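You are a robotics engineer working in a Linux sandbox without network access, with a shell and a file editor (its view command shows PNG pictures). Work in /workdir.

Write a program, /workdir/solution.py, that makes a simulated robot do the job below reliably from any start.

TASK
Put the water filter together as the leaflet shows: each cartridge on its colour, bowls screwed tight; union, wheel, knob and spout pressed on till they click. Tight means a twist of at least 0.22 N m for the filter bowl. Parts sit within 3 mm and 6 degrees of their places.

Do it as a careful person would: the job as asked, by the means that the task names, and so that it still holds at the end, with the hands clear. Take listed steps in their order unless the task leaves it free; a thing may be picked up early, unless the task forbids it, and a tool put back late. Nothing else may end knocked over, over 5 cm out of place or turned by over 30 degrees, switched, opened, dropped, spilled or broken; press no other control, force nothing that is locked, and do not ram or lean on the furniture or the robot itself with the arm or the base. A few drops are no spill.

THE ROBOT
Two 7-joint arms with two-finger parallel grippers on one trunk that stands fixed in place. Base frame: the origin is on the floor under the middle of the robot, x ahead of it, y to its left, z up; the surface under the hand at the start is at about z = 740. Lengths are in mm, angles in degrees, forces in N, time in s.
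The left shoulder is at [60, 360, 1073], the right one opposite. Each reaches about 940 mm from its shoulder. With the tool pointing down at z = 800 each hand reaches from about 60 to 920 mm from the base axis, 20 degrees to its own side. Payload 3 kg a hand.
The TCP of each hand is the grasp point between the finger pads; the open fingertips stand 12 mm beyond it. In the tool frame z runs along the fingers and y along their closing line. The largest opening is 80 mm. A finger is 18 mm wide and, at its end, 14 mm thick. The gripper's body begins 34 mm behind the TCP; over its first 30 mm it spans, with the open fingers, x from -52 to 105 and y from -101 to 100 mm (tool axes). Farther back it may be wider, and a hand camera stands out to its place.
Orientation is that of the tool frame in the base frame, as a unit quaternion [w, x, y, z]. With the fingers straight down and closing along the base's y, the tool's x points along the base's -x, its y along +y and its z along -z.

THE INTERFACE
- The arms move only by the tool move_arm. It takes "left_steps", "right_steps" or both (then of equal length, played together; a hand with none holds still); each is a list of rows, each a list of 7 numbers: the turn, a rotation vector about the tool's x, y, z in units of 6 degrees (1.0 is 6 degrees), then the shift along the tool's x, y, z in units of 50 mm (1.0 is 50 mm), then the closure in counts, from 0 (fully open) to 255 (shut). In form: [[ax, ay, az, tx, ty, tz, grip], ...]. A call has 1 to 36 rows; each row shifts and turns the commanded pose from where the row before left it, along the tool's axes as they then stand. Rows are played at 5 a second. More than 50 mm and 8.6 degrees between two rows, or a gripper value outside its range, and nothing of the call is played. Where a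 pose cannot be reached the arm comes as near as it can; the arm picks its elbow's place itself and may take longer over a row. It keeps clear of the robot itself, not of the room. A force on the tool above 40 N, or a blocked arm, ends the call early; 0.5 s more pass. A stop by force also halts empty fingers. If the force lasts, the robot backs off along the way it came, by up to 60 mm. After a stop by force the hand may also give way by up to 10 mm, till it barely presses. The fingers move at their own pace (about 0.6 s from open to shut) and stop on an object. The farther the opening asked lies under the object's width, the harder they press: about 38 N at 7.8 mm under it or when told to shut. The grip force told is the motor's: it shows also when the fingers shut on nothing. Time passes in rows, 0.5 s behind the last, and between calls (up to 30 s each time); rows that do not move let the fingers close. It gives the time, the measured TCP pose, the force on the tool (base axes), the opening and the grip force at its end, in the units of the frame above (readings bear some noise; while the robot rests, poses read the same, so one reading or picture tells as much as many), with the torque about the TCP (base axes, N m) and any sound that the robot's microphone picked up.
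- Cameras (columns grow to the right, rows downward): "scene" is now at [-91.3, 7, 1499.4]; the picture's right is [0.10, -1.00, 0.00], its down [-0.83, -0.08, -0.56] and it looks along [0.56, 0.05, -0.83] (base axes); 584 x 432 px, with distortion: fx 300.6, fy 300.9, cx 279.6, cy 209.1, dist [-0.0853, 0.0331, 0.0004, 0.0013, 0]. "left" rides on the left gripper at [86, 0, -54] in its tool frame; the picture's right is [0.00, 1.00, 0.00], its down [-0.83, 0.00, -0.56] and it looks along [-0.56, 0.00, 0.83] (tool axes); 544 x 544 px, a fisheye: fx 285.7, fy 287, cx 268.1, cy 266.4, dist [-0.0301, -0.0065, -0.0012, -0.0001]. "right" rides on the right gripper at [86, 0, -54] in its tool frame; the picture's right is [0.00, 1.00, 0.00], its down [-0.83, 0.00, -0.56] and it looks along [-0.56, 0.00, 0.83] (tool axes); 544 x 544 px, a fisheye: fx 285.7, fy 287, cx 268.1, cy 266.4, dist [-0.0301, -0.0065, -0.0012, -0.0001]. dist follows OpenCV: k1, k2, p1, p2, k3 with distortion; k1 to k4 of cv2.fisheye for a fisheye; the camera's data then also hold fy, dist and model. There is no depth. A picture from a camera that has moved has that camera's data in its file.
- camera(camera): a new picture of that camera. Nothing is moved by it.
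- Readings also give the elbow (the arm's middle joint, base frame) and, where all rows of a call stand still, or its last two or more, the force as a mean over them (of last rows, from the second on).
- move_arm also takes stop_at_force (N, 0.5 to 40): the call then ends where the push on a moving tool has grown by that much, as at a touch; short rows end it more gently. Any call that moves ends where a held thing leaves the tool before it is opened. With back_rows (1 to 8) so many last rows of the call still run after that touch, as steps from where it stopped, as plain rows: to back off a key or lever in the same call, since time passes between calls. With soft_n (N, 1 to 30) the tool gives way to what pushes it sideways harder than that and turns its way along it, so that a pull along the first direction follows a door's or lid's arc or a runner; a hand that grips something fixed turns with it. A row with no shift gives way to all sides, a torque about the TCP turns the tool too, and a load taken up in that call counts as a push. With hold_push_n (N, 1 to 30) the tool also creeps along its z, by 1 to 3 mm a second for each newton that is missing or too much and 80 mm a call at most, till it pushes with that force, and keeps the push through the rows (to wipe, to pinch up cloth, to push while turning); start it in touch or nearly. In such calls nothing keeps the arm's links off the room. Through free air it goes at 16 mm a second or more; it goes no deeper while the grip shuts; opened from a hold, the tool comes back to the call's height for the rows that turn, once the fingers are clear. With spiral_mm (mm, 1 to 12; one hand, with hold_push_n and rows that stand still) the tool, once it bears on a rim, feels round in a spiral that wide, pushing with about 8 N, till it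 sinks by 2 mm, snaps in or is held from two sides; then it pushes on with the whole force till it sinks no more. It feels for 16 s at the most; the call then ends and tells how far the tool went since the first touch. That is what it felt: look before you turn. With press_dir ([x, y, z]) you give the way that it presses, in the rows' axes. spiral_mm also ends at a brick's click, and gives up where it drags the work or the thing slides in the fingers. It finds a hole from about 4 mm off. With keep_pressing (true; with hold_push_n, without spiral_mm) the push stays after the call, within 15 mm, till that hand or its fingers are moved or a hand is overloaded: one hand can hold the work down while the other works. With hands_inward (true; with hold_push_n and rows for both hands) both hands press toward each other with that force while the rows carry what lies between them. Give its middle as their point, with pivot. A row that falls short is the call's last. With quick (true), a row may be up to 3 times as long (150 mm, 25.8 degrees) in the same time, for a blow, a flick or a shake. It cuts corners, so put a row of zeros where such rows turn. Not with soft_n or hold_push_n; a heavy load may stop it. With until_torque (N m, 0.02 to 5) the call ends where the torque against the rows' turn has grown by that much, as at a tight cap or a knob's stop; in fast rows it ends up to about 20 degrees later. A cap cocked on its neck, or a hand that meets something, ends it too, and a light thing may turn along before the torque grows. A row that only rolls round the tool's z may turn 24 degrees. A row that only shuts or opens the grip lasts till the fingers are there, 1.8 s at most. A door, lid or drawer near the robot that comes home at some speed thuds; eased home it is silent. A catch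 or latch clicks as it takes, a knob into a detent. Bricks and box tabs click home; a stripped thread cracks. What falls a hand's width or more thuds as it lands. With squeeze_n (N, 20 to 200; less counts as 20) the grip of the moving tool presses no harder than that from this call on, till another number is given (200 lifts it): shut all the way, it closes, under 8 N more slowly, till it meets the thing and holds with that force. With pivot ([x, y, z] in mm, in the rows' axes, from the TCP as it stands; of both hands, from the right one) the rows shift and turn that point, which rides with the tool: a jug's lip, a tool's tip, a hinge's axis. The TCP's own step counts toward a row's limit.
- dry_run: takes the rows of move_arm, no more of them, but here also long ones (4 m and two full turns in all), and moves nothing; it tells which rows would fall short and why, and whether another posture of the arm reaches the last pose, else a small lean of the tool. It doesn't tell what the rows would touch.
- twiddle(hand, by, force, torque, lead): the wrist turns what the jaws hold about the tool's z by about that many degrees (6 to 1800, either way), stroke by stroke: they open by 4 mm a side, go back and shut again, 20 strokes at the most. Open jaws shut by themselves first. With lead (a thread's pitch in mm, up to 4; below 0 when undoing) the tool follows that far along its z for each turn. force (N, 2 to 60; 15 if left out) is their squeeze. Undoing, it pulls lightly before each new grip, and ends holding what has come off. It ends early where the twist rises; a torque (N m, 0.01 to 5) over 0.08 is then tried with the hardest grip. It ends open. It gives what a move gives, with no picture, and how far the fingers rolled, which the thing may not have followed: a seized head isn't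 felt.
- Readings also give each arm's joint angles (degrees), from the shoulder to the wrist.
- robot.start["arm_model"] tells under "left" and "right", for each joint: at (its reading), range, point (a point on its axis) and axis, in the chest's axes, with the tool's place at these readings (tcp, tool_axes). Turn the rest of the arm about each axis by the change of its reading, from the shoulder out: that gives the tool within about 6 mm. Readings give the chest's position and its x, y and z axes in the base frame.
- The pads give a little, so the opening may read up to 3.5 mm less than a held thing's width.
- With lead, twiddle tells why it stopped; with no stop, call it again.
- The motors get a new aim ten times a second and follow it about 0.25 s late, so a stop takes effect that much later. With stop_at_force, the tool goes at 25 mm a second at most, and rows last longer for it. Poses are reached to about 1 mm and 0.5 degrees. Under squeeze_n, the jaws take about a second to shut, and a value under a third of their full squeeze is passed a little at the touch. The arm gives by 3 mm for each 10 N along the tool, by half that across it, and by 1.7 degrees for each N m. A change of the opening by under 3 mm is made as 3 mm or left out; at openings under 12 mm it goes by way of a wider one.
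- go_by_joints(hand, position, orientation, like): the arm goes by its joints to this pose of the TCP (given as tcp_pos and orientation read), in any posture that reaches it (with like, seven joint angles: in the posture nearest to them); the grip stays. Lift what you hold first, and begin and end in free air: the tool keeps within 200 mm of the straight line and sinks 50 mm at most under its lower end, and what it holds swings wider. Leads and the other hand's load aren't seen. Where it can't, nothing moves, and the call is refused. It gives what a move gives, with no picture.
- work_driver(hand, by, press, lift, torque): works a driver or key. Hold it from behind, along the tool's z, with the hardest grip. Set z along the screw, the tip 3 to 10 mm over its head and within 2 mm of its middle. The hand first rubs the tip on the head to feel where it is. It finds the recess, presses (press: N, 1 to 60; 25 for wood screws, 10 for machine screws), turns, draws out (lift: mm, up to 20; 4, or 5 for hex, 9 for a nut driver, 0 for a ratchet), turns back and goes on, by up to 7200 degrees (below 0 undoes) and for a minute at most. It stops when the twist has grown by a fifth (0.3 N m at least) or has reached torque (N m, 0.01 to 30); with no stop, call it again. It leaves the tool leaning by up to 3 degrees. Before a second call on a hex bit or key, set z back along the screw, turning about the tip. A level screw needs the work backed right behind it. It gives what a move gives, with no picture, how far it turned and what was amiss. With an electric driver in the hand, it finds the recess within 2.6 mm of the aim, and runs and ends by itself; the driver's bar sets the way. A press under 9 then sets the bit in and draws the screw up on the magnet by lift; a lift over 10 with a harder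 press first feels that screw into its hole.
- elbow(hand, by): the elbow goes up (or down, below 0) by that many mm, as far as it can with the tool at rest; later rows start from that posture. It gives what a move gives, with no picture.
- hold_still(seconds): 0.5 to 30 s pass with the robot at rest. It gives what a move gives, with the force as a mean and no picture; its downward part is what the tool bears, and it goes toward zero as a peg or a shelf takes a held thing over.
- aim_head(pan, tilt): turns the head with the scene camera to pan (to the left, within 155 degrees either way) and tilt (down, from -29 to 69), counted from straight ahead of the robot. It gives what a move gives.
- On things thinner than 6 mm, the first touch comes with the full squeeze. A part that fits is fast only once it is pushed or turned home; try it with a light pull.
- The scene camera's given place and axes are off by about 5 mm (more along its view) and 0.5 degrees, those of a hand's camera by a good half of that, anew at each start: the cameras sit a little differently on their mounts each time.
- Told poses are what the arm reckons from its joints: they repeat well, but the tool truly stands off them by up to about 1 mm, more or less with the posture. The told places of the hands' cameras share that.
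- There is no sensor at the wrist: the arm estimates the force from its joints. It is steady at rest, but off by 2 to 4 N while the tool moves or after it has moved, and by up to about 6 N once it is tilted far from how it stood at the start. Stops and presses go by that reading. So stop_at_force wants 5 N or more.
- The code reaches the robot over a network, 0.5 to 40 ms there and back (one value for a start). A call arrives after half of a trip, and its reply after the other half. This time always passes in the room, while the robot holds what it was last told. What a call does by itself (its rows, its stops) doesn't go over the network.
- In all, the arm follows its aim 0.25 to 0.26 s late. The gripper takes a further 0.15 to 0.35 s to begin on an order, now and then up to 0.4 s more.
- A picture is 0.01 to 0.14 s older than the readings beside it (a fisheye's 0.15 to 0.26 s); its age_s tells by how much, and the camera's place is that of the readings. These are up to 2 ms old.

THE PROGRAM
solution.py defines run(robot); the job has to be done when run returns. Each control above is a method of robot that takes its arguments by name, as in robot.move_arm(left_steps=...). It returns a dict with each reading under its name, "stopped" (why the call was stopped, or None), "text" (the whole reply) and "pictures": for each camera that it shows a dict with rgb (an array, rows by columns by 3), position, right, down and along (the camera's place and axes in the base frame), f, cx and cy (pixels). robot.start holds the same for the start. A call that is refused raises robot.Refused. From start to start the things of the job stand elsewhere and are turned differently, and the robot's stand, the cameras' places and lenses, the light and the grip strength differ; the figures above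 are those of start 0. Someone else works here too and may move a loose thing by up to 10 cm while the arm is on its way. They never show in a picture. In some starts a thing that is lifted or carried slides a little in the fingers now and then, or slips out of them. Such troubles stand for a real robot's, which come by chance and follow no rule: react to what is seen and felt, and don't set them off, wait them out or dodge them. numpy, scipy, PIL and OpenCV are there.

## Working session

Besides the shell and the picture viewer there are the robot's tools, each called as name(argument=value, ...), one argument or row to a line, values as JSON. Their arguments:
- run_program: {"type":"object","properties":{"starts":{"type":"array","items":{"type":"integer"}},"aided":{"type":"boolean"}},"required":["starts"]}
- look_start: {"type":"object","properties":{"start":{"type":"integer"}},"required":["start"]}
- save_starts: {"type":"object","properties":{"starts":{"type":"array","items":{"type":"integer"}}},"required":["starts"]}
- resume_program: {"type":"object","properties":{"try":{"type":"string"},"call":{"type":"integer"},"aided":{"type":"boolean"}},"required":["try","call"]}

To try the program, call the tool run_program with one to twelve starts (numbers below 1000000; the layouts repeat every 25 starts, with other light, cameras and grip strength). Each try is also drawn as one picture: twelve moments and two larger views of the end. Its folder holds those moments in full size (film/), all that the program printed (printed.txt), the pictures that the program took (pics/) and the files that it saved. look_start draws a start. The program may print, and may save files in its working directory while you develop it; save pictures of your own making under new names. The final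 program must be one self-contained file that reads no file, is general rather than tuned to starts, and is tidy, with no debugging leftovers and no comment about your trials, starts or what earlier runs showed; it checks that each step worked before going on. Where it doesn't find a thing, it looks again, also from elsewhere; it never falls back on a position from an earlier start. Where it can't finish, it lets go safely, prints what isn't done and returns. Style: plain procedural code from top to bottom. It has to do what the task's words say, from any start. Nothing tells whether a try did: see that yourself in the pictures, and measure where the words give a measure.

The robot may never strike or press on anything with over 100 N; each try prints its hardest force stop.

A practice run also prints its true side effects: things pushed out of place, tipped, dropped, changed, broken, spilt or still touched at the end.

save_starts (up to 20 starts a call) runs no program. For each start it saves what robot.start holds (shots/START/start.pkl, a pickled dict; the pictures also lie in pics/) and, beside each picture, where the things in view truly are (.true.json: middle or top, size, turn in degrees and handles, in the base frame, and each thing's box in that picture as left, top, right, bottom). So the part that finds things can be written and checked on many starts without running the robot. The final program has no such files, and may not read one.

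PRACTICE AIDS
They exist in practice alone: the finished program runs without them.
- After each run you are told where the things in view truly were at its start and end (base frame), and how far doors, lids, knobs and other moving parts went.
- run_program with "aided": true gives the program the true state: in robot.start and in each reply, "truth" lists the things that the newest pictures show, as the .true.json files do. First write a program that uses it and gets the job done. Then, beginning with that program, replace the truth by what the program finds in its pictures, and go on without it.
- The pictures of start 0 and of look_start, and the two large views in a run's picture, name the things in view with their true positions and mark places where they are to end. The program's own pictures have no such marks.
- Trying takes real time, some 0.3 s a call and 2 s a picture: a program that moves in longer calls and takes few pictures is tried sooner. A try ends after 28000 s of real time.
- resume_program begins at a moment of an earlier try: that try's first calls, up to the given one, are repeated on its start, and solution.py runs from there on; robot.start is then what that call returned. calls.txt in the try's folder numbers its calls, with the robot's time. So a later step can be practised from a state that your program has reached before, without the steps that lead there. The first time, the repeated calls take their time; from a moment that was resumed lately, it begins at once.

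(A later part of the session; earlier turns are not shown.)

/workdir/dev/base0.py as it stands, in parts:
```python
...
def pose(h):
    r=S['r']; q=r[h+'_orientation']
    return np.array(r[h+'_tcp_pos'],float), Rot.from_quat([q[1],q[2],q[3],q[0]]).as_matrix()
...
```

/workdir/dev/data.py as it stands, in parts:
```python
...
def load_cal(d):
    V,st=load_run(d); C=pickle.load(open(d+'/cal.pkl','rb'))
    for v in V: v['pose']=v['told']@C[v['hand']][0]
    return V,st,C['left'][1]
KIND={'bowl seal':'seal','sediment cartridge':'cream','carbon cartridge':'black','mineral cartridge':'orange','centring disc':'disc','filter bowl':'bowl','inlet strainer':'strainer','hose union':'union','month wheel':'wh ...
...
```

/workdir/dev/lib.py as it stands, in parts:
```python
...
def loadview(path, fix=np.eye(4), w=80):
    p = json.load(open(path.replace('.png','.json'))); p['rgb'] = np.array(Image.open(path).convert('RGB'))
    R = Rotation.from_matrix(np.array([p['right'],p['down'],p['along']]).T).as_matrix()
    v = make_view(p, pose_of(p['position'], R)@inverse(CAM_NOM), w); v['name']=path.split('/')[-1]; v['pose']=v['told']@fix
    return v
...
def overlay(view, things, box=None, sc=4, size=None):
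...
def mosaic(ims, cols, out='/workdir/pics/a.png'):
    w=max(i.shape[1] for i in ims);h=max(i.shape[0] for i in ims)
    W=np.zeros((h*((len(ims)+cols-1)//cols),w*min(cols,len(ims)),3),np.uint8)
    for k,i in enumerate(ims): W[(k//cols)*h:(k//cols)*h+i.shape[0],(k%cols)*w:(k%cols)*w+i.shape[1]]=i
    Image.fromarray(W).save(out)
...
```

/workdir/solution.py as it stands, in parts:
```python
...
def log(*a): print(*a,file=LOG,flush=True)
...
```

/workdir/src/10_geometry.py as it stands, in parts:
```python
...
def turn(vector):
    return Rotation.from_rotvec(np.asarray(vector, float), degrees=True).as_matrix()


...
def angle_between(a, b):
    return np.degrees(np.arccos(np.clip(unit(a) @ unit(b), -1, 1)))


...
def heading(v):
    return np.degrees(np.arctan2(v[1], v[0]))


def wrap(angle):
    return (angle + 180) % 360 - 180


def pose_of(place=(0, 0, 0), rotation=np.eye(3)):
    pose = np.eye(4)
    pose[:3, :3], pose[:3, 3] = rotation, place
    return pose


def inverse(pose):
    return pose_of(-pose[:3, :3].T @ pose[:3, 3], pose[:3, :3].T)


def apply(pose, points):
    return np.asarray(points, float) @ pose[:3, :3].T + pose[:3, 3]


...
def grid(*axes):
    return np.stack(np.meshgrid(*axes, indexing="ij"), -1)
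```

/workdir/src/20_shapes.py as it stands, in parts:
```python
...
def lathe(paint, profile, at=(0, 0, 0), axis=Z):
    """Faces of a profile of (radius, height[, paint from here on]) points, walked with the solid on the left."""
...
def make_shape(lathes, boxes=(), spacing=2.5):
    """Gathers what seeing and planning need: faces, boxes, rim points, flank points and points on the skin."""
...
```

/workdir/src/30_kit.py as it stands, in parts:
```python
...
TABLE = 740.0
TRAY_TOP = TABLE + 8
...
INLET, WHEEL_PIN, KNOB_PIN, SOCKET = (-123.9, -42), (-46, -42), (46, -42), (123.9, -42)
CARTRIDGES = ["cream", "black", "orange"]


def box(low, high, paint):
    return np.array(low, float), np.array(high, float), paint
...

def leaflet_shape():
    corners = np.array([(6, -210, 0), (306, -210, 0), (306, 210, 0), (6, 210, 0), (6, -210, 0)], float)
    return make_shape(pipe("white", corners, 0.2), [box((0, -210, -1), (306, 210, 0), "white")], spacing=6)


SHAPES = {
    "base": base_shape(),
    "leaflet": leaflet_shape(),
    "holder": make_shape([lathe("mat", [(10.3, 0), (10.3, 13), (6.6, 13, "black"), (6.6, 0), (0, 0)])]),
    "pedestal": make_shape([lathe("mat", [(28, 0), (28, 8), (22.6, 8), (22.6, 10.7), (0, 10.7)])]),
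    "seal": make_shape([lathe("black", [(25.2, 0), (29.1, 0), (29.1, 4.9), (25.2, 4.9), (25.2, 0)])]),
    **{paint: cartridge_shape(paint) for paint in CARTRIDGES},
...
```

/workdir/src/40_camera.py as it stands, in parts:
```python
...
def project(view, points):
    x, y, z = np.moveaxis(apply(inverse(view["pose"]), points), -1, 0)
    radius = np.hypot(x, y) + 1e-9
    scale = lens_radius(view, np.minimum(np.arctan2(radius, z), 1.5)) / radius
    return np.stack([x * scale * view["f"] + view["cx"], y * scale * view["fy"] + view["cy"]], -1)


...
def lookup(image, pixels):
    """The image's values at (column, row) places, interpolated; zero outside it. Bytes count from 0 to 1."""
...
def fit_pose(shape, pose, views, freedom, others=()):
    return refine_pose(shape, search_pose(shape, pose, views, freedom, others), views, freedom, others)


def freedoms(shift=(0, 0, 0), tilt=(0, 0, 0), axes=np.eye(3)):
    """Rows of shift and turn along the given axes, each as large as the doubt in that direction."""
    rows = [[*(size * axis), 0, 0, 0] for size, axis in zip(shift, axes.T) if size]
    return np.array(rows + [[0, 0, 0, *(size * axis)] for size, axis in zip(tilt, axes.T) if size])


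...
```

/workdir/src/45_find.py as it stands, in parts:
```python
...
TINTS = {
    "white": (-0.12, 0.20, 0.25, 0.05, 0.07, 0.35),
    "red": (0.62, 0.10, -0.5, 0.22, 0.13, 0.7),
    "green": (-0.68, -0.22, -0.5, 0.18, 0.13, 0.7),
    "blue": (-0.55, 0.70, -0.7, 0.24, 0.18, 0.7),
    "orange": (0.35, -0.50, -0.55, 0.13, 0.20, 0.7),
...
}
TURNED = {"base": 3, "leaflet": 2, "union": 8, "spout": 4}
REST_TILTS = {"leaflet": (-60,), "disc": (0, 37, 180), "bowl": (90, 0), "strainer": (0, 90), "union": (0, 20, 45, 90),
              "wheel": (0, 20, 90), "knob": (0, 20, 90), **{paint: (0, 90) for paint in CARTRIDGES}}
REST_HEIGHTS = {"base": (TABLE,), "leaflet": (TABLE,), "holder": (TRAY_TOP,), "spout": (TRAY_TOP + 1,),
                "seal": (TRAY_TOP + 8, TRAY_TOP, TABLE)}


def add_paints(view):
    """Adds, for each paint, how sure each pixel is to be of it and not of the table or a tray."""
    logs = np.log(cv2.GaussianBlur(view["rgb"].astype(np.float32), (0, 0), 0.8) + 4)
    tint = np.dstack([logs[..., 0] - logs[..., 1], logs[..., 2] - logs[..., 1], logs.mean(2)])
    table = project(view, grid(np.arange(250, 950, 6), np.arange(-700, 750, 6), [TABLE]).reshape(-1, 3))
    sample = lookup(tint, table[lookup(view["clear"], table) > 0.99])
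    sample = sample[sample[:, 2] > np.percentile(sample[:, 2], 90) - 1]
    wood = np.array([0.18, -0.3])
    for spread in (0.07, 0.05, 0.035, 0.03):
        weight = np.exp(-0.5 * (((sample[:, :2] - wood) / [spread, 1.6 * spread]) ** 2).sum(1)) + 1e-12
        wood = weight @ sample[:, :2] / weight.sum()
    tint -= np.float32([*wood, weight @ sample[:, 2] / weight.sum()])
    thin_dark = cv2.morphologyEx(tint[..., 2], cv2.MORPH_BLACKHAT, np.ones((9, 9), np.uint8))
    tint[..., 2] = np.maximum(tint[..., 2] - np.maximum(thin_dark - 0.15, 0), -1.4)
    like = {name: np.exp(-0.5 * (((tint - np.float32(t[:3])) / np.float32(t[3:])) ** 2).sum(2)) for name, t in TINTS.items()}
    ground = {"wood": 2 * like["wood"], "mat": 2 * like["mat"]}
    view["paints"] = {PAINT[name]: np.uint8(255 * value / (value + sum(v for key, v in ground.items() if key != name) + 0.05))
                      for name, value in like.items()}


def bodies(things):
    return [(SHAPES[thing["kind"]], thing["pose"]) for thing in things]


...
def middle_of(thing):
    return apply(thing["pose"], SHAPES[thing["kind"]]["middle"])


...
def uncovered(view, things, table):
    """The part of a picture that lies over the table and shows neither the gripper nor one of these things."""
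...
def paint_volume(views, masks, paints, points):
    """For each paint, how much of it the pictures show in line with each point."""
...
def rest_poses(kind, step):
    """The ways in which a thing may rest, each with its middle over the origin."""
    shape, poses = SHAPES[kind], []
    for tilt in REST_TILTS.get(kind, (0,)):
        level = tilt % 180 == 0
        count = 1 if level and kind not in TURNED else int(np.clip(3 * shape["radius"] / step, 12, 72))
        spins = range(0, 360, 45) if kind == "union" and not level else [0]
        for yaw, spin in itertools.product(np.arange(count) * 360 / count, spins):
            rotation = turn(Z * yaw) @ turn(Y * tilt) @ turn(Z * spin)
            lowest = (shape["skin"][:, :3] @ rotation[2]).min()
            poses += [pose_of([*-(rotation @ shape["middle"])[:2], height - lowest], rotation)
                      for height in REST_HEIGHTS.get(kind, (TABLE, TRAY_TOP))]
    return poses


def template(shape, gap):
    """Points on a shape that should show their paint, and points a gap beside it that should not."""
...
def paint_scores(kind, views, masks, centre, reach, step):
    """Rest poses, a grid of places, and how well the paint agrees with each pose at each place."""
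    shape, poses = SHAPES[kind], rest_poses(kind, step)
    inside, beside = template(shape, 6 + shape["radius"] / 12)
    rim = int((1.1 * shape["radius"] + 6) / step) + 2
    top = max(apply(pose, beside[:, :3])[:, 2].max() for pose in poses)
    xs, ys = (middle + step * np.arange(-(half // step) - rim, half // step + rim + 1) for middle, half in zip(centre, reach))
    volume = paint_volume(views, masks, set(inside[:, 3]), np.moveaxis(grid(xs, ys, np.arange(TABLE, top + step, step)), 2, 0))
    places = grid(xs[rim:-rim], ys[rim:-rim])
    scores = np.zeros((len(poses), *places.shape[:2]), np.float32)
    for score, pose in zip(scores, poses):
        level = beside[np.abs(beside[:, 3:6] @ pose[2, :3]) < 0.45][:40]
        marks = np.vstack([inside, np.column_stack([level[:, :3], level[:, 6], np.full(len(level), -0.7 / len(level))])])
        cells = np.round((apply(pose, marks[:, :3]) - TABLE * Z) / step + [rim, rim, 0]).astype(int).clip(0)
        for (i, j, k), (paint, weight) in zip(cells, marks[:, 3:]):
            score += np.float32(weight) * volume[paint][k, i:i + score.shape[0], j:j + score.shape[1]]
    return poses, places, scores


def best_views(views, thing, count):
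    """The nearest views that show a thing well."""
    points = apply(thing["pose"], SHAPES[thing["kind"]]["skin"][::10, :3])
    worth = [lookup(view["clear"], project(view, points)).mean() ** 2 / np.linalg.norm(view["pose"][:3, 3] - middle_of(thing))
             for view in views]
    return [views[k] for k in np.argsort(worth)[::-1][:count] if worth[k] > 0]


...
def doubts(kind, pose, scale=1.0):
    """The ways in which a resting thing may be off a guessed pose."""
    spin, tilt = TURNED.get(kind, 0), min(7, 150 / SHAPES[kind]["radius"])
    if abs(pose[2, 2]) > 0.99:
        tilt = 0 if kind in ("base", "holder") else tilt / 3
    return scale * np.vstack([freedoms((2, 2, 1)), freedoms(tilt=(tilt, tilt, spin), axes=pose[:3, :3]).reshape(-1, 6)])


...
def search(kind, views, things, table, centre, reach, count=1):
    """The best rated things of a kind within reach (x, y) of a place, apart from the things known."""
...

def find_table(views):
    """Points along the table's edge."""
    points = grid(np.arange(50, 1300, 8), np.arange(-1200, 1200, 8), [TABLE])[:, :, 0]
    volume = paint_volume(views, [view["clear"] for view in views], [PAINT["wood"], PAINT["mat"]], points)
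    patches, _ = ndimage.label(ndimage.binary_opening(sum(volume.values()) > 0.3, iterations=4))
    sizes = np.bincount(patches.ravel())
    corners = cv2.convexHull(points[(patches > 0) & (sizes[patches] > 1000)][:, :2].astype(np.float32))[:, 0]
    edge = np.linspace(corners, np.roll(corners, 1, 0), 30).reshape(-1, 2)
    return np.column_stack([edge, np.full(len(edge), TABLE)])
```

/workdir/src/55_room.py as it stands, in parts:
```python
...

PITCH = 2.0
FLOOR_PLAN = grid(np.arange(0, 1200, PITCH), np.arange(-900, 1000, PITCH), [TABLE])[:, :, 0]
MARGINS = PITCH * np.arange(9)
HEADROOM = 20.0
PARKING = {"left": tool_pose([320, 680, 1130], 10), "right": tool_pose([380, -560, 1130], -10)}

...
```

View /workdir/pics/a.png

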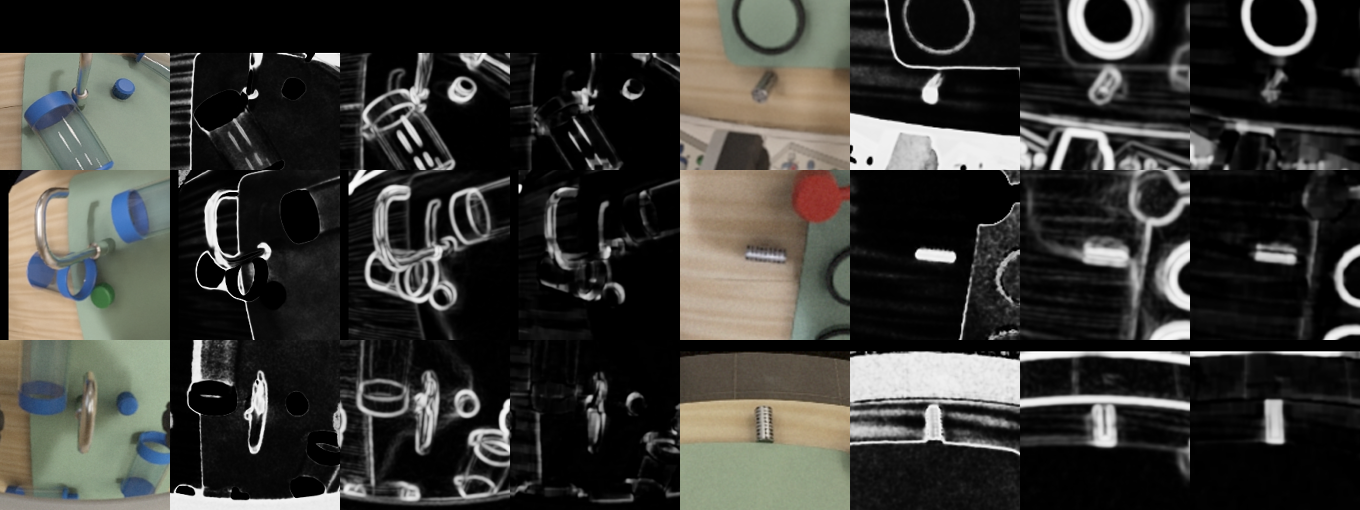

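```bash
cd /workdir; python - <<'E'
p='src/45_find.py'; s=open(p).read()
s=s.replace('''    view["paints"] = {PAINT[name]: np.uint8(255 * value / (value + sum(v for key, v in ground.items() if key != name) + 0.05))
                      for name, value in like.items()}
''','''    sure = {name: value / (value + sum(v for key, v in ground.items() if key != name) + 0.05) for name, value in like.items()}
    sparkle = (cv2.GaussianBlur(logs ** 2, (0, 0), 1.3) - cv2.GaussianBlur(logs, (0, 0), 1.3) ** 2).mean(2).clip(0)
    sure["metal"] = np.maximum(sure["metal"], sparkle / (sparkle + 0.008))
    view["paints"] = {PAINT[name]: np.uint8(255 * value) for name, value in sure.items()}
''')
s=s.replace('''REST_HEIGHTS = {"base": (TABLE,), "leaflet": (TABLE,), "holder": (TRAY_TOP,), "spout": (TRAY_TOP + 1,),
                "seal": (TRAY_TOP + 8, TRAY_TOP, TABLE)}''','''REST_HEIGHTS = {"base": (TABLE,), "leaflet": (TABLE,), "spout": (TRAY_TOP + 1,), "seal": (TRAY_TOP + 8, TRAY_TOP, TABLE)}''')
s=s.replace('''    spin, tilt = TURNED.get(kind, 0), min(7, 150 / SHAPES[kind]["radius"])
    if abs(pose[2, 2]) > 0.99:
        tilt = 0 if kind in ("base", "holder") else tilt / 3
''','''    radius, spin = SHAPES[kind]["radius"], TURNED.get(kind, 0)
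    if kind in ("base", "leaflet"):
        return scale * freedoms((radius / 40, radius / 40, 0.5), (0, 0, spin))
    tilt = min(7, 150 / radius) / (3 if abs(pose[2, 2]) > 0.99 else 1)
''')
s=s.replace('''

def find_table(views):''','''

def ground_paints(views, things, table):
    """How much wood and how much tray the pictures show all over the floor plan."""
    masks = [uncovered(view, things, table) for view in views]
    return [paint_volume(views, masks, [PAINT[paint]], FLOOR_PLAN + (height - TABLE) * Z)[PAINT[paint]]
            for paint, height in (("wood", TABLE), ("mat", TRAY_TOP))]


def find_trays(mat):
    """The poses of the trays, from a plan of their paint."""
    patches, _ = ndimage.label(ndimage.binary_opening(mat > 0.3, iterations=2))
    sizes, trays = np.bincount(patches.ravel()), []
    for patch in np.flatnonzero(sizes * PITCH ** 2 > 0.4 * TRAY[0] * TRAY[1])[1:]:
        middle, (length, breadth), angle = cv2.minAreaRect(FLOOR_PLAN[patches == patch][:, :2].astype(np.float32))
        trays.append(pose_of([*middle, TRAY_TOP], turn(Z * (angle + 90 * (length < breadth)))))
    return trays


def find_fixtures(views, things, trays):
    """The pedestals and holders, which one of the trays bears."""
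    fits = []
    for tray, yaw in itertools.product(trays, (0, 180)):
        guess = tray @ pose_of(rotation=turn(Z * yaw))
        fits.append(fit_pose(SHAPES["fixtures"], guess, best_views(views, {"kind": "fixtures", "pose": guess}, 5),
                             freedoms((2, 2, 0), (0, 0, 0.6)), bodies(things)))
    rack = max(fits, key=lambda fit: fit[1])[0] if fits else None
    return [{"kind": kind, "pose": rack @ pose_of([x, y, 0]), "fits": [round(f[1], 2) for f in fits]} for kind, x, y in FIXTURES if fits]


def find_table(views):''')
open(p,'w').write(s)
p='src/30_kit.py'; s=open(p).read()
s=s.replace('''CARTRIDGES = ["cream", "black", "orange"]
''','''CARTRIDGES = ["cream", "black", "orange"]
TRAY = (320, 240)
FIXTURES = [("holder", -125, -60)] + [(kind, x, y) for kind, y in (("pedestal", -72), ("holder", 6)) for x in (-55, 30, 115)]
''')
s=s.replace('''def leaflet_shape():''','''def fixture(kind, x=0, y=0):
    profile = [(28, 0), (28, 8), (22.6, 8), (22.6, 10.7), (0, 10.7)] if kind == "pedestal" else [(10.3, 0), (10.3, 13), (6.6, 13), (6.6, 0)]
    return lathe("mat", profile, (x, y, 0))


def leaflet_shape():''')
s=s.replace('''    "holder": make_shape([lathe("mat", [(10.3, 0), (10.3, 13), (6.6, 13, "black"), (6.6, 0), (0, 0)])]),
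    "pedestal": make_shape([lathe("mat", [(28, 0), (28, 8), (22.6, 8), (22.6, 10.7), (0, 10.7)])]),
''','''    "holder": make_shape([fixture("holder")]),
    "pedestal": make_shape([fixture("pedestal")]),
    "fixtures": make_shape([fixture(*entry) for entry in FIXTURES]),
''')
open(p,'w').write(s)
p='src/55_room.py'; s=open(p).read()
s=s.replace('''PITCH = 2.0
FLOOR_PLAN = grid(np.arange(0, 1200, PITCH), np.arange(-900, 1000, PITCH), [TABLE])[:, :, 0]
''','')
open(p,'w').write(s)
p='src/45_find.py'; s=open(p).read()
s=s.replace('''

def add_paints(view):''','''PITCH = 2.0
FLOOR_PLAN = grid(np.arange(0, 1200, PITCH), np.arange(-900, 1000, PITCH), [TABLE])[:, :, 0]


def add_paints(view):''')
open(p,'w').write(s)
E
cat > dev/t_find.py <<'E'
from data import *
import time
def check(t,st):
    c=[x for x in st['truth'] if KIND[x['name']]==t['kind']]
    if not c: return f"{middle_of(t).round()} tilt {angle_between(t['pose'][:3,2],Z):.0f} yaw {heading(t['pose'][:3,0]):.0f}"
    m=middle_of(t); x=min(c,key=lambda x:np.linalg.norm(m-x['centre'])); d=np.linalg.norm(m-x['centre']); tl=angle_between(t['pose'][:3,2],Z)
    return f"d={d:.1f} tilt {tl:.0f}/{x['tilt']}"+(f" yaw {wrap(heading(t['pose'][:3,0])-x['yaw']):.0f}" if t['kind'] in TURNED else '')
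if __name__=='__main__':
  for d in sys.argv[1:]:
    V,st,B=load_cal(d); S=[v for v in V if v['tag']!='calib']; H=[v for v in V if v['tag']=='high']
    for v in S: add_paints(v)
    table=find_table(H); things=[]; centre=np.array([550,0]); reach=(350,300); print(d,table.min(0),table.max(0))
    for kind,n in [('base',1),('leaflet',1),('bowl',3),('orange',1),('union',1),('cream',1),('black',1),('seal',3),('wheel',1),('knob',1),('disc',3),('spout',1),('strainer',1)]:
        if kind=='spout':
            t0=time.time(); wood,mat=ground_paints(S,things,table); trays=find_trays(mat); F=find_fixtures(S,things,trays); things+=F; print('fix',F[0]['fits'],round(time.time()-t0))
        t0=time.time(); F=search(kind,H if kind in('base','leaflet') else S,things,table,centre,reach,n); things+=F[:n]
        print(f'{kind} {time.time()-t0:.0f}s',' | '.join(f"{t['score']:.2f} {t['matched']:.2f} {t['painted']:.2f} "+(check(t,st) if k<n else '') for k,t in enumerate(F[:n+1])))
        if kind=='base': centre=things[0]['pose'][:2,3]; reach=(450,200)
        if kind=='leaflet': reach=(350,640); centre=np.array([560,centre[1]])
    pickle.dump(things,open(d+'/things.pkl','wb'))
E
cd dev; export OMP_NUM_THREADS=1 OPENBLAS_NUM_THREADS=1; (python t_find.py ../runs/027_start10[05] > /tmp/o1 2>&1 &  python t_find.py ../runs/027_start1{06,12} > /tmp/o2 2>&1; wait); cat /tmp/o1 /tmp/o2
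```

```text
../runs/027_start100 [ 226. -672.  740.] [986. 760. 740.]
base 4s 0.34 0.63 0.76 d=0.3 tilt 0/0 yaw -0 | 0.18 0.22 0.58 
leaflet 4s 0.38 0.30 0.73 [711. 217. 872.] tilt 60 yaw -175
bowl 12s 0.53 0.67 0.85 d=0.9 tilt 90/90 | 0.55 0.63 0.89 d=1.2 tilt 90/90 | 0.53 0.64 0.85 d=0.5 tilt 90/90 | 0.32 0.15 0.53 
orange 6s 0.42 0.62 0.81 d=1.0 tilt 1/0
union 5s 0.59 0.83 0.88 d=1.1 tilt 1/0 yaw 0
cream 6s 0.20 0.37 0.30 d=272.6 tilt 93/0 | 0.19 0.35 0.32 
black 6s 0.40 0.71 0.76 d=0.4 tilt 89/90 | 0.17 0.24 0.15 
seal 1s 0.46 0.57 0.88 d=1.0 tilt 1/0 | 0.47 0.56 0.87 d=1.2 tilt 1/0 | 0.46 0.52 0.83 d=0.9 tilt 1/0 | 0.14 0.11 0.14 
wheel 1s 0.64 0.67 0.89 d=0.8 tilt 17/19
knob 1s 0.63 0.86 0.91 [ 349. -238.  758.] tilt 0 yaw 65
disc 3s 0.62 0.73 0.83 d=1.2 tilt 37/37 | 0.61 0.63 0.75 d=0.8 tilt 1/0 | 0.65 0.49 0.80 d=2.3 tilt 0/0 | 0.22 0.33 0.50 
fix [np.float64(0.7), np.float64(0.04), np.float64(0.04), np.float64(0.06)] 3
spout 9s 0.38 0.59 0.72 [ 345. -296.  813.] tilt 1 yaw -90 | 0.33 0.26 0.90 
strainer 3s 0.45 0.44 0.90 d=306.0 tilt 97/0 | 0.44 0.38 0.88 
../runs/027_start105 [ 474. -736.  740.] [ 986. -328.  740.]
base 4s 0.06 0.14 0.08 d=278.4 tilt 0/0 yaw 101 | 0.05 0.13 0.09 
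leaflet 4s 0.03 0.15 0.17 [ 566. -253.  873.] tilt 60 yaw 171 | 0.03 0.17 0.03 
bowl 14s 0.24 0.34 0.73 d=5.6 tilt 92/101 | 0.21 0.16 0.29 d=60.1 tilt 90/101 | 0.21 0.12 0.28 d=88.6 tilt 92/101 | 0.20 0.11 0.26 
orange 6s 0.02 0.11 0.11 d=1021.5 tilt 86/0 | 0.02 0.07 0.07 
union 3s 
cream 6s 0.02 0.08 0.06 d=907.1 tilt 87/0 | 0.02 0.10 0.04 
black 6s 0.01 0.14 0.06 d=970.2 tilt 86/90 | 0.01 0.15 0.05 
seal 3s 0.02 0.17 0.16 d=622.3 tilt 1/0 | 0.01 0.18 0.13 d=651.0 tilt 1/0 | 0.01 0.14 0.14 d=699.6 tilt 0/0 | 0.02 0.14 0.11 
wheel 1s 
knob 1s 
disc 1s 
Traceback (most recent call last):
  File "/workdir/dev/t_find.py", line 15, in <module>
    t0=time.time(); wood,mat=ground_paints(S,things,table); trays=find_trays(mat); F=find_fixtures(S,things,trays); things+=F; print('fix',F[0]['fits'],round(time.time()-t0))
                                                                                                                                           ~^^^
IndexError: list index out of range
../runs/027_start106 [ 274. -632.  740.] [1010.  672.  740.]
base 4s 0.34 0.58 0.71 d=1.3 tilt 0/0 yaw 1 | 0.19 0.21 0.70 
leaflet 3s 0.40 0.29 0.58 [724. -42. 874.] tilt 60 yaw -175
bowl 12s 0.59 0.54 0.90 d=1.8 tilt 90/90 | 0.59 0.53 0.86 d=1.7 tilt 90/90 | 0.39 0.32 0.63 d=2.2 tilt 86/90 | 0.39 0.15 0.52 
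orange 5s 0.39 0.69 0.77 d=1.7 tilt 0/0 | 0.18 0.30 0.06 
union 9s 0.46 0.74 0.73 d=1.6 tilt 45/47 yaw -0 | 0.16 0.37 0.26 
cream 6s 0.26 0.55 0.51 d=1.9 tilt 0/0 | 0.19 0.28 0.28 
black 6s 0.49 0.68 0.82 d=1.3 tilt 0/0 | 0.18 0.30 0.14 
seal 1s 0.43 0.55 0.87 d=1.6 tilt 1/0 | 0.47 0.55 0.84 d=1.5 tilt 0/0 | 0.44 0.50 0.81 d=1.5 tilt 1/0
wheel 1s 0.63 0.69 0.83 d=3.2 tilt 8/0
knob 1s 0.67 0.63 0.76 [ 419. -333.  759.] tilt 2 yaw 0
disc 6s 0.66 0.70 0.79 d=0.7 tilt 2/0 | 0.61 0.48 0.79 d=2.0 tilt 1/3 | 0.57 0.46 0.75 d=1.7 tilt 1/0 | 0.36 0.35 0.66 
fix [np.float64(0.05), np.float64(0.74), np.float64(0.04), np.float64(0.07)] 3
spout 9s 0.37 0.52 0.68 [ 390. -385.  814.] tilt 1 yaw -95 | 0.36 0.26 0.77 
strainer 3s 0.58 0.71 0.82 d=2.5 tilt 92/90 | 0.46 0.44 0.90 
../runs/027_start112 [ 226. -616.  740.] [1002.  760.  740.]
base 5s 0.35 0.65 0.70 d=1.2 tilt 0/0 yaw 1 | 0.18 0.24 0.50 
leaflet 4s 0.46 0.29 0.43 [732. -64. 873.] tilt 60 yaw 175
bowl 13s 0.49 0.58 0.88 d=0.8 tilt 90/90 | 0.42 0.56 0.85 d=2.9 tilt 101/101 | 0.23 0.25 0.75 d=6.7 tilt 89/84 | 0.30 0.20 0.66 
orange 7s 0.35 0.68 0.77 d=0.7 tilt 1/0 | 0.17 0.27 0.09 
union 5s 0.62 0.84 0.89 d=1.8 tilt 1/0 yaw -0
cream 6s 0.34 0.61 0.70 d=1.1 tilt 90/90 | 0.20 0.30 0.33 
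black 6s 0.36 0.73 0.75 d=1.4 tilt 91/90 | 0.17 0.29 0.21 
seal 1s 0.48 0.56 0.91 d=1.0 tilt 1/0 | 0.43 0.59 0.81 d=0.9 tilt 2/0 | 0.47 0.56 0.86 d=0.9 tilt 2/0 | 0.15 0.19 0.32 
wheel 1s 0.64 0.58 0.83 d=4.9 tilt 15/0
knob 1s 0.60 0.75 0.86 [ 281. -326.  760.] tilt 2 yaw -98
disc 4s 0.60 0.75 0.85 d=0.9 tilt 35/36 | 0.56 0.66 0.77 d=1.1 tilt 3/3 | 0.59 0.64 0.79 d=1.1 tilt 35/37 | 0.18 0.42 0.51 
fix [np.float64(0.03), np.float64(0.07), np.float64(0.02), np.float64(0.75)] 3
spout 8s 0.33 0.51 0.71 [ 345. -394.  814.] tilt 1 yaw -90 | 0.37 0.30 0.91 
strainer 3s 0.51 0.57 0.75 d=2.0 tilt 1/0 | 0.44 0.45 0.91 
```

```bash
cd /workdir/dev; cat > /tmp/a.py <<'E'
import sys; sys.path.insert(0,'/workdir/dev')
from data import *
out=[]
for s in range(25):
  for h in SIDE:
    v=loadview(f'/workdir/shots/{s}/pics/000_{h}.png')
    logs=np.log(cv2.GaussianBlur(v['rgb'].astype(np.float32),(0,0),.8)+4); tint=np.dstack([logs[...,0]-logs[...,1],logs[...,2]-logs[...,1],logs.mean(2)])
    px=project(v,grid(np.arange(350,950,6),np.arange(-650,700,6),[740.]).reshape(-1,3)); S=lookup(tint,px[lookup(v['clear'],px)>.99]); S=S[S[:,2]>np.percentile(S[:,2],90)-1]
    w=np.median(S[S[:,0]-S[:,1]>np.percentile(S[:,0]-S[:,1],60),:2],0)
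    for sp in (.05,.035,.03,.03): k=np.exp(-.5*(((S[:,:2]-w)/[sp,1.6*sp])**2).sum(1)); w=k@S[:,:2]/k.sum()
    hand=tint[490:520,200:340].reshape(-1,3).mean(0)
    out.append([*w,k@S[:,2]/k.sum(),*hand,k.mean()])
out=np.array(out); print(out.min(0).round(2),out.max(0).round(2)); d=out[:,:3]-out[:,3:6]; print(d.mean(0).round(2),d.std(0).round(3)); print(out[np.argsort(out[:,1])[[0,1,2,-3,-2,-1]]].round(2))
fs=[f for f in sorted(glob.glob('/workdir/runs/027_start105/pics/*.png')) if '/000_' not in f]
mosaic([cv2.resize(np.array(Image.open(f).convert('RGB')),(300,300)) for f in fs[:6]],6)
E
python /tmp/a.py
```

```text
[ 0.1  -0.4   4.48 -0.02 -0.17  4.48  0.28] [ 0.25 -0.2   5.09  0.13  0.02  5.1   0.46]
[ 0.11 -0.23  0.06] [0.016 0.025 0.103]
[[ 0.23 -0.4   4.61  0.12 -0.17  4.61  0.42]
 [ 0.25 -0.37  4.56  0.13 -0.14  4.48  0.39]
 [ 0.22 -0.37  4.48  0.1  -0.11  4.48  0.41]
 [ 0.15 -0.21  5.04  0.06 -0.03  4.87  0.4 ]
 [ 0.14 -0.21  4.94  0.04 -0.01  4.86  0.39]
 [ 0.1  -0.2   4.61 -0.02  0.02  4.62  0.4 ]]
```

View /workdir/pics/a.png

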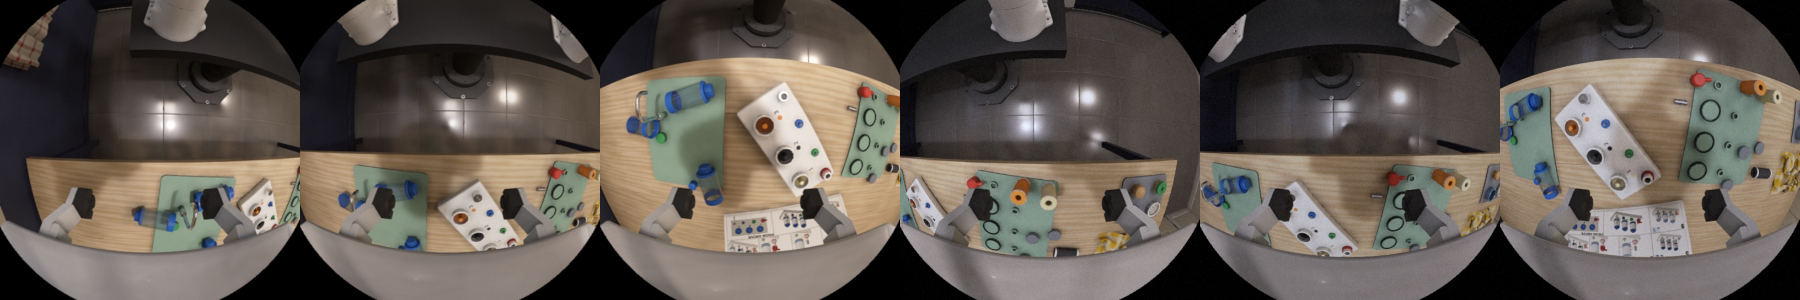

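```bash
cd /workdir; python - <<'E'
p='src/45_find.py'; s=open(p).read()
a=s.index('    table = project(view, grid(np.arange(250, 950, 6)'); b=s.index('    thin_dark =')
s=s[:a]+'''    palm = project(view, apply(view["gripper"][1], grid([20], np.arange(-30, 31, 5), [-42, -46, -50]).reshape(-1, 3)))
    table = project(view, FLOOR_PLAN[::3, ::3].reshape(-1, 3))
    sample, wood = lookup(tint, table[lookup(view["clear"], table) > 0.99]), lookup(tint, palm).mean(0) + WOOD_BY_WHITE
    for spread in (0.04, 0.035, 0.03, 0.03):
        weight = np.exp(-0.5 * (((sample - wood) / [spread, 1.6 * spread, 0.4]) ** 2).sum(1))
        wood = (weight @ sample + 20 * wood) / (weight.sum() + 20)
    tint -= np.float32(wood)
'''+s[b:]
s=s.replace('TURNED = {','WOOD_BY_WHITE = (0.11, -0.23, 0.06)\nTURNED = {')
open(p,'w').write(s)
E
cat > /tmp/a.py <<'E'
import sys; sys.path.insert(0,'/workdir/dev')
from data import *
ims=[]
for s in (100,106,112):
    d=f'/workdir/runs/027_start{s}'; V,st,B=load_cal(d); T=pickle.load(open(d+'/things.pkl','rb')); L=[t for t in T if t['kind']=='leaflet'][0]
    if s==100: print(project(V[0],apply(V[0]['gripper'][1],[[20,-30,-42],[20,30,-50]])))
    for v in best_views([v for v in V if v['tag']=='high'],L,2): ims.append(overlay(v,bodies([L]),size=400))
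mosaic(ims,3)
E
python /tmp/a.py
```

```text
[[139.29998487 471.9403557 ]
 [406.09271635 498.3571734 ]]
```

View /workdir/pics/a.png

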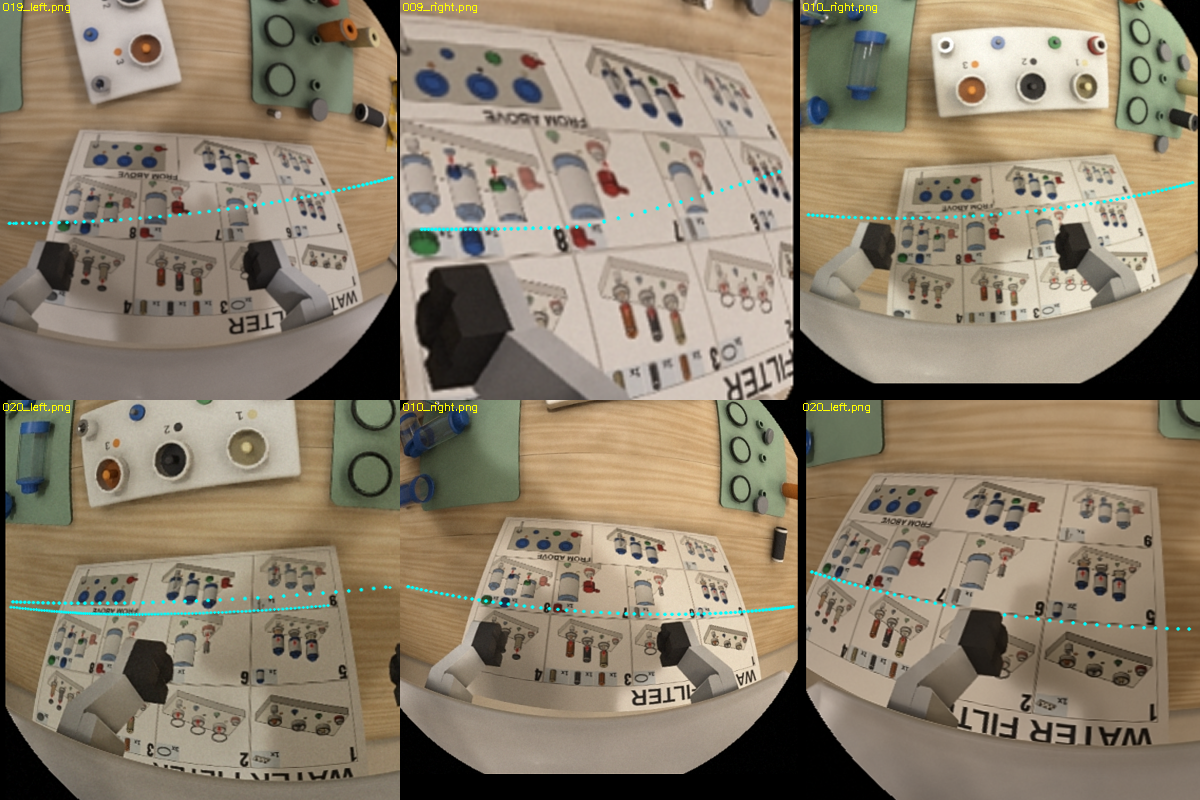

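```bash
cd /workdir; python - <<'E'
p='src/45_find.py'; s=open(p).read()
s=s.replace('''        spins = range(0, 360, 45) if kind == "union" and not level else [0]
        for yaw, spin in itertools.product(np.arange(count) * 360 / count, spins):''','''        yaws = range(-45, 46, 3) if kind == "leaflet" else np.arange(count) * 360 / count
        spins = range(0, 360, 45) if kind == "union" and not level else [0]
        for yaw, spin in itertools.product(yaws, spins):''')
s=s.replace('''    inside, beside = template(shape, 6 + shape["radius"] / 12)
''','''    gap = 6 + shape["radius"] / 12
    inside, beside = template(shape, gap)
''')
s=s.replace('''        level = beside[np.abs(beside[:, 3:6] @ pose[2, :3]) < 0.45][:40]
''','''        footprint = cKDTree(apply(pose, shape["skin"][:, :3])[:, :2])
        level = beside[footprint.query(apply(pose, beside[:, :3])[:, :2], distance_upper_bound=gap)[0] > 0.45 * gap][:50]
''')
open(p,'w').write(s)
E
cd dev; sed -i 's/round(f\[1\], 2)/round(float(f[1]), 2)/' ../src/45_find.py; export OMP_NUM_THREADS=1 OPENBLAS_NUM_THREADS=1; (python t_find.py ../runs/027_start10[05] > /tmp/o1 2>&1 &  python t_find.py ../runs/027_start1{06,12} > /tmp/o2 2>&1; wait); cat /tmp/o1 /tmp/o2 | grep -v "^seal\|^orange\|^black\|^knob\|^fix"
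```

```text
../runs/027_start100 [ 226. -672.  740.] [986. 760. 740.]
base 5s 0.36 0.63 0.75 d=0.3 tilt 0/0 yaw -0 | 0.18 0.22 0.56 
leaflet 4s 0.28 0.90 0.82 [724. 188. 873.] tilt 60 yaw -3
bowl 13s 0.58 0.64 0.90 d=1.2 tilt 90/90 | 0.61 0.63 0.85 d=0.8 tilt 91/90 | 0.57 0.62 0.85 d=0.9 tilt 90/90 | 0.34 0.41 0.43 
union 6s 0.64 0.81 0.88 d=1.0 tilt 1/0 yaw 0
cream 6s 0.14 0.54 0.53 d=0.6 tilt 0/0 | 0.11 0.20 0.46 
wheel 1s 0.65 0.68 0.89 d=0.8 tilt 17/19
disc 2s 0.66 0.73 0.82 d=1.2 tilt 37/37 | 0.62 0.63 0.76 d=0.7 tilt 1/0 | 0.64 0.50 0.80 d=0.9 tilt 0/0
spout 8s 0.39 0.56 0.71 [ 345. -296.  813.] tilt 1 yaw -90 | 0.26 0.25 0.67 
strainer 3s 0.41 0.77 0.76 d=0.8 tilt 1/0 | 0.34 0.37 0.85 
../runs/027_start105 [ 474. -736.  740.] [1002. -320.  740.]
base 5s 0.05 0.13 0.06 d=296.7 tilt 0/0 yaw 10 | 0.06 0.13 0.05 
leaflet 4s 0.03 0.12 0.09 [ 486. -184.  873.] tilt 60 yaw -0 | 0.05 0.09 0.07 
bowl 14s 0.36 0.29 0.73 d=6.4 tilt 97/101 | 0.23 0.10 0.33 d=50.7 tilt 92/101 | 0.27 0.11 0.31 d=84.4 tilt 90/101
union 3s 
cream 6s 0.03 0.16 0.15 d=907.0 tilt 95/0 | 0.03 0.11 0.15 
wheel 1s 
disc 1s 
Traceback (most recent call last):
  File "/workdir/dev/t_find.py", line 15, in <module>
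    t0=time.time(); wood,mat=ground_paints(S,things,table); trays=find_trays(mat); F=find_fixtures(S,things,trays); things+=F; print('fix',F[0]['fits'],round(time.time()-t0))
                                                                                                                                           ~^^^
IndexError: list index out of range
../runs/027_start106 [ 274. -824.  740.] [1018.  672.  740.]
base 5s 0.36 0.58 0.73 d=1.3 tilt 0/0 yaw 1 | 0.20 0.19 0.72 
leaflet 4s 0.32 0.84 0.77 [779. -28. 873.] tilt 60 yaw 5
bowl 13s 0.54 0.59 0.83 d=1.7 tilt 90/90 | 0.64 0.54 0.90 d=1.8 tilt 90/90 | 0.58 0.53 0.85 d=1.7 tilt 90/90 | 0.37 0.34 0.57 
union 6s 0.47 0.74 0.75 d=1.5 tilt 45/47 yaw -1
cream 6s 0.28 0.55 0.49 d=1.9 tilt 0/0 | 0.14 0.34 0.61 
wheel 1s 0.62 0.68 0.83 d=1.9 tilt 3/0
disc 4s 0.65 0.70 0.80 d=0.8 tilt 2/0 | 0.64 0.48 0.81 d=1.7 tilt 1/3 | 0.61 0.45 0.76 d=1.8 tilt 2/0 | 0.34 0.33 0.68 
spout 9s 0.36 0.52 0.68 [ 390. -385.  814.] tilt 1 yaw -95 | 0.28 0.31 0.74 
strainer 3s 0.52 0.70 0.82 d=2.5 tilt 90/90 | 0.44 0.40 0.91 
../runs/027_start112 [ 226. -616.  740.] [1002.  760.  740.]
base 5s 0.39 0.65 0.72 d=1.1 tilt 0/0 yaw 1 | 0.17 0.19 0.64 
leaflet 4s 0.32 0.90 0.76 [713. -49. 873.] tilt 60 yaw -4
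bowl 13s 0.46 0.59 0.84 d=1.2 tilt 101/101 | 0.58 0.58 0.85 d=0.7 tilt 90/90 | 0.33 0.32 0.44 d=26.4 tilt 89/84 | 0.37 0.19 0.64 
union 6s 0.65 0.85 0.88 d=1.6 tilt 1/0 yaw -0
cream 3s 0.33 0.67 0.71 d=1.0 tilt 90/90
wheel 1s 0.67 0.59 0.85 d=3.5 tilt 8/0
disc 2s 0.66 0.75 0.83 d=0.8 tilt 35/36 | 0.64 0.63 0.77 d=1.2 tilt 35/37 | 0.52 0.63 0.75 d=1.3 tilt 3/3
spout 10s 0.34 0.48 0.71 [ 345. -394.  814.] tilt 1 yaw -90 | 0.41 0.18 0.65 
strainer 3s 0.52 0.57 0.76 d=1.9 tilt 1/0 | 0.34 0.45 0.68 
```

```bash
cd /workdir/dev; cat > /tmp/a.py <<'E'
import sys; sys.path.insert(0,'/workdir/dev')
from data import *
ims=[]
for s in (105,106):
    d=f'/workdir/runs/027_start{s}'; V,st,B=load_cal(d); H=[v for v in V if v['tag']=='high']
    for v in H: add_paints(v)
    points = grid(np.arange(50, 1300, 8), np.arange(-1200, 1200, 8), [TABLE])[:, :, 0]
    vol = paint_volume(H, [v["clear"] for v in H], [PAINT["wood"], PAINT["mat"]], points)
    ims.append(cv2.resize(np.uint8(255*np.dstack([vol[PAINT['wood']],vol[PAINT['mat']],0*vol[PAINT['mat']]])),None,fx=2,fy=2))
    if s==105:
        w=[cv2.resize(np.dstack([v['paints'][PAINT['wood']],v['paints'][PAINT['mat']],v['paints'][PAINT['white']]]),(300,300)) for v in H[2:]]
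        ims+= [np.hstack(w[:2]),np.hstack(w[2:])]
mosaic(ims,2)
E
python /tmp/a.py
```

```text
(no output)
```

View /workdir/pics/a.png

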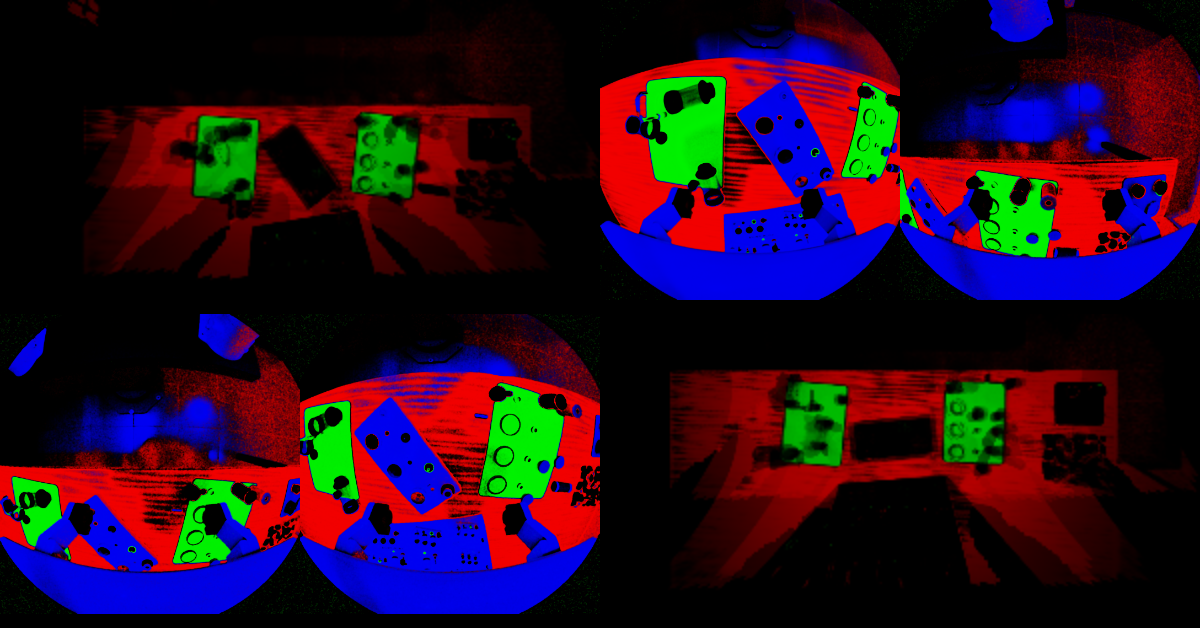

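```bash
cd /workdir/dev; cat > /tmp/a.py <<'E'
import sys; sys.path.insert(0,'/workdir/dev')
from data import *
import inspect
src=open('/workdir/src/45_find.py').read(); a=src.index('def add_paints'); b=src.index('    thin_dark'); exec(src[a:b].replace('add_paints','tint_of')+'    return tint')
A=[]
for s,edge in ((100,240),(105,490),(106,290),(112,240)):
    d=f'/workdir/runs/027_start{s}'; V,st,B=load_cal(d); P=FLOOR_PLAN[::2,::2].reshape(-1,3); P=P[(P[:,0]>edge+20)&(P[:,0]<B[0,3]+150)&(np.abs(P[:,1]-B[1,3])<560)]
    C=np.array([t['centre'] for t in st['truth']]); P=P[cKDTree(C[:,:2]).query(P[:,:2])[0]>60]; Q=apply(inverse(B),P); P=P[(np.abs(Q[:,0])>175)|(np.abs(Q[:,1])>95)]
    for v in V:
        t=tint_of(v); px=project(v,P); ok=(lookup(v['clear'],px)>.99)&(np.linalg.norm(P-v['pose'][:3,3],axis=1)<450); A.append(lookup(t,px[ok]))
A=np.vstack(A); W=A[(A[:,0]>-.13)&(np.abs(A[:,0]+.45*A[:,1])<.08)&(A[:,1]<.2)]
print(len(A),len(W)); print(W.mean(0).round(3),W.std(0).round(3)); print(np.corrcoef(W.T).round(2))
for lo in (-1.2,-.9,-.6,-.3,0,.2): w=W[(W[:,2]>lo)&(W[:,2]<lo+.3)]; print(lo,len(w),w.mean(0).round(3),w.std(0).round(3),np.polyfit(w[:,1],w[:,0],1).round(3),np.std(w[:,0]+.45*w[:,1]).round(3))
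M=A[A[:,0]<-.17]; print(M.mean(0).round(3),M.std(0).round(3),np.corrcoef(M.T).round(2))
h=np.histogram2d(A[:,1],A[:,0],200,[[-.4,.4],[-.5,.3]])[0]; im=np.uint8(255*np.log1p(h)/np.log1p(h.max())); im=np.dstack([im]*3)
for n,t in TINTS.items(): cv2.ellipse(im,(int((t[0]+.5)*250),int((t[1]+.4)*250)),(int(t[3]*250),int(t[4]*250)),0,0,360,(255,0,0))
mosaic([cv2.resize(im,None,fx=2,fy=2)],1)
E
python /tmp/a.py
```

```text
524327 353774
[-0.005  0.006  0.01 ] [0.032 0.049 0.209]
[[ 1.   -0.92 -0.68]
 [-0.92  1.    0.65]
 [-0.68  0.65  1.  ]]
-1.2 469 [ 0.016 -0.018 -1.009] [0.077 0.137 0.082] [-0.474  0.008] 0.041
-0.9 3313 [ 0.035 -0.048 -0.694] [0.054 0.084 0.077] [-0.534  0.009] 0.03
-0.6 30083 [ 0.036 -0.057 -0.409] [0.035 0.054 0.078] [-0.564  0.004] 0.019
-0.3 98602 [ 0.015 -0.023 -0.12 ] [0.027 0.046 0.084] [-0.533  0.002] 0.012
0 212997 [-0.018  0.026  0.13 ] [0.02  0.028 0.074] [-0.608 -0.002] 0.012
0.2 49976 [-0.04   0.052  0.258] [0.019 0.029 0.053] [-0.521 -0.013] 0.012
[-0.306  0.136 -0.138] [0.073 0.142 0.284] [[ 1.   -0.84  0.33]
 [-0.84  1.   -0.24]
 [ 0.33 -0.24  1.  ]]
```

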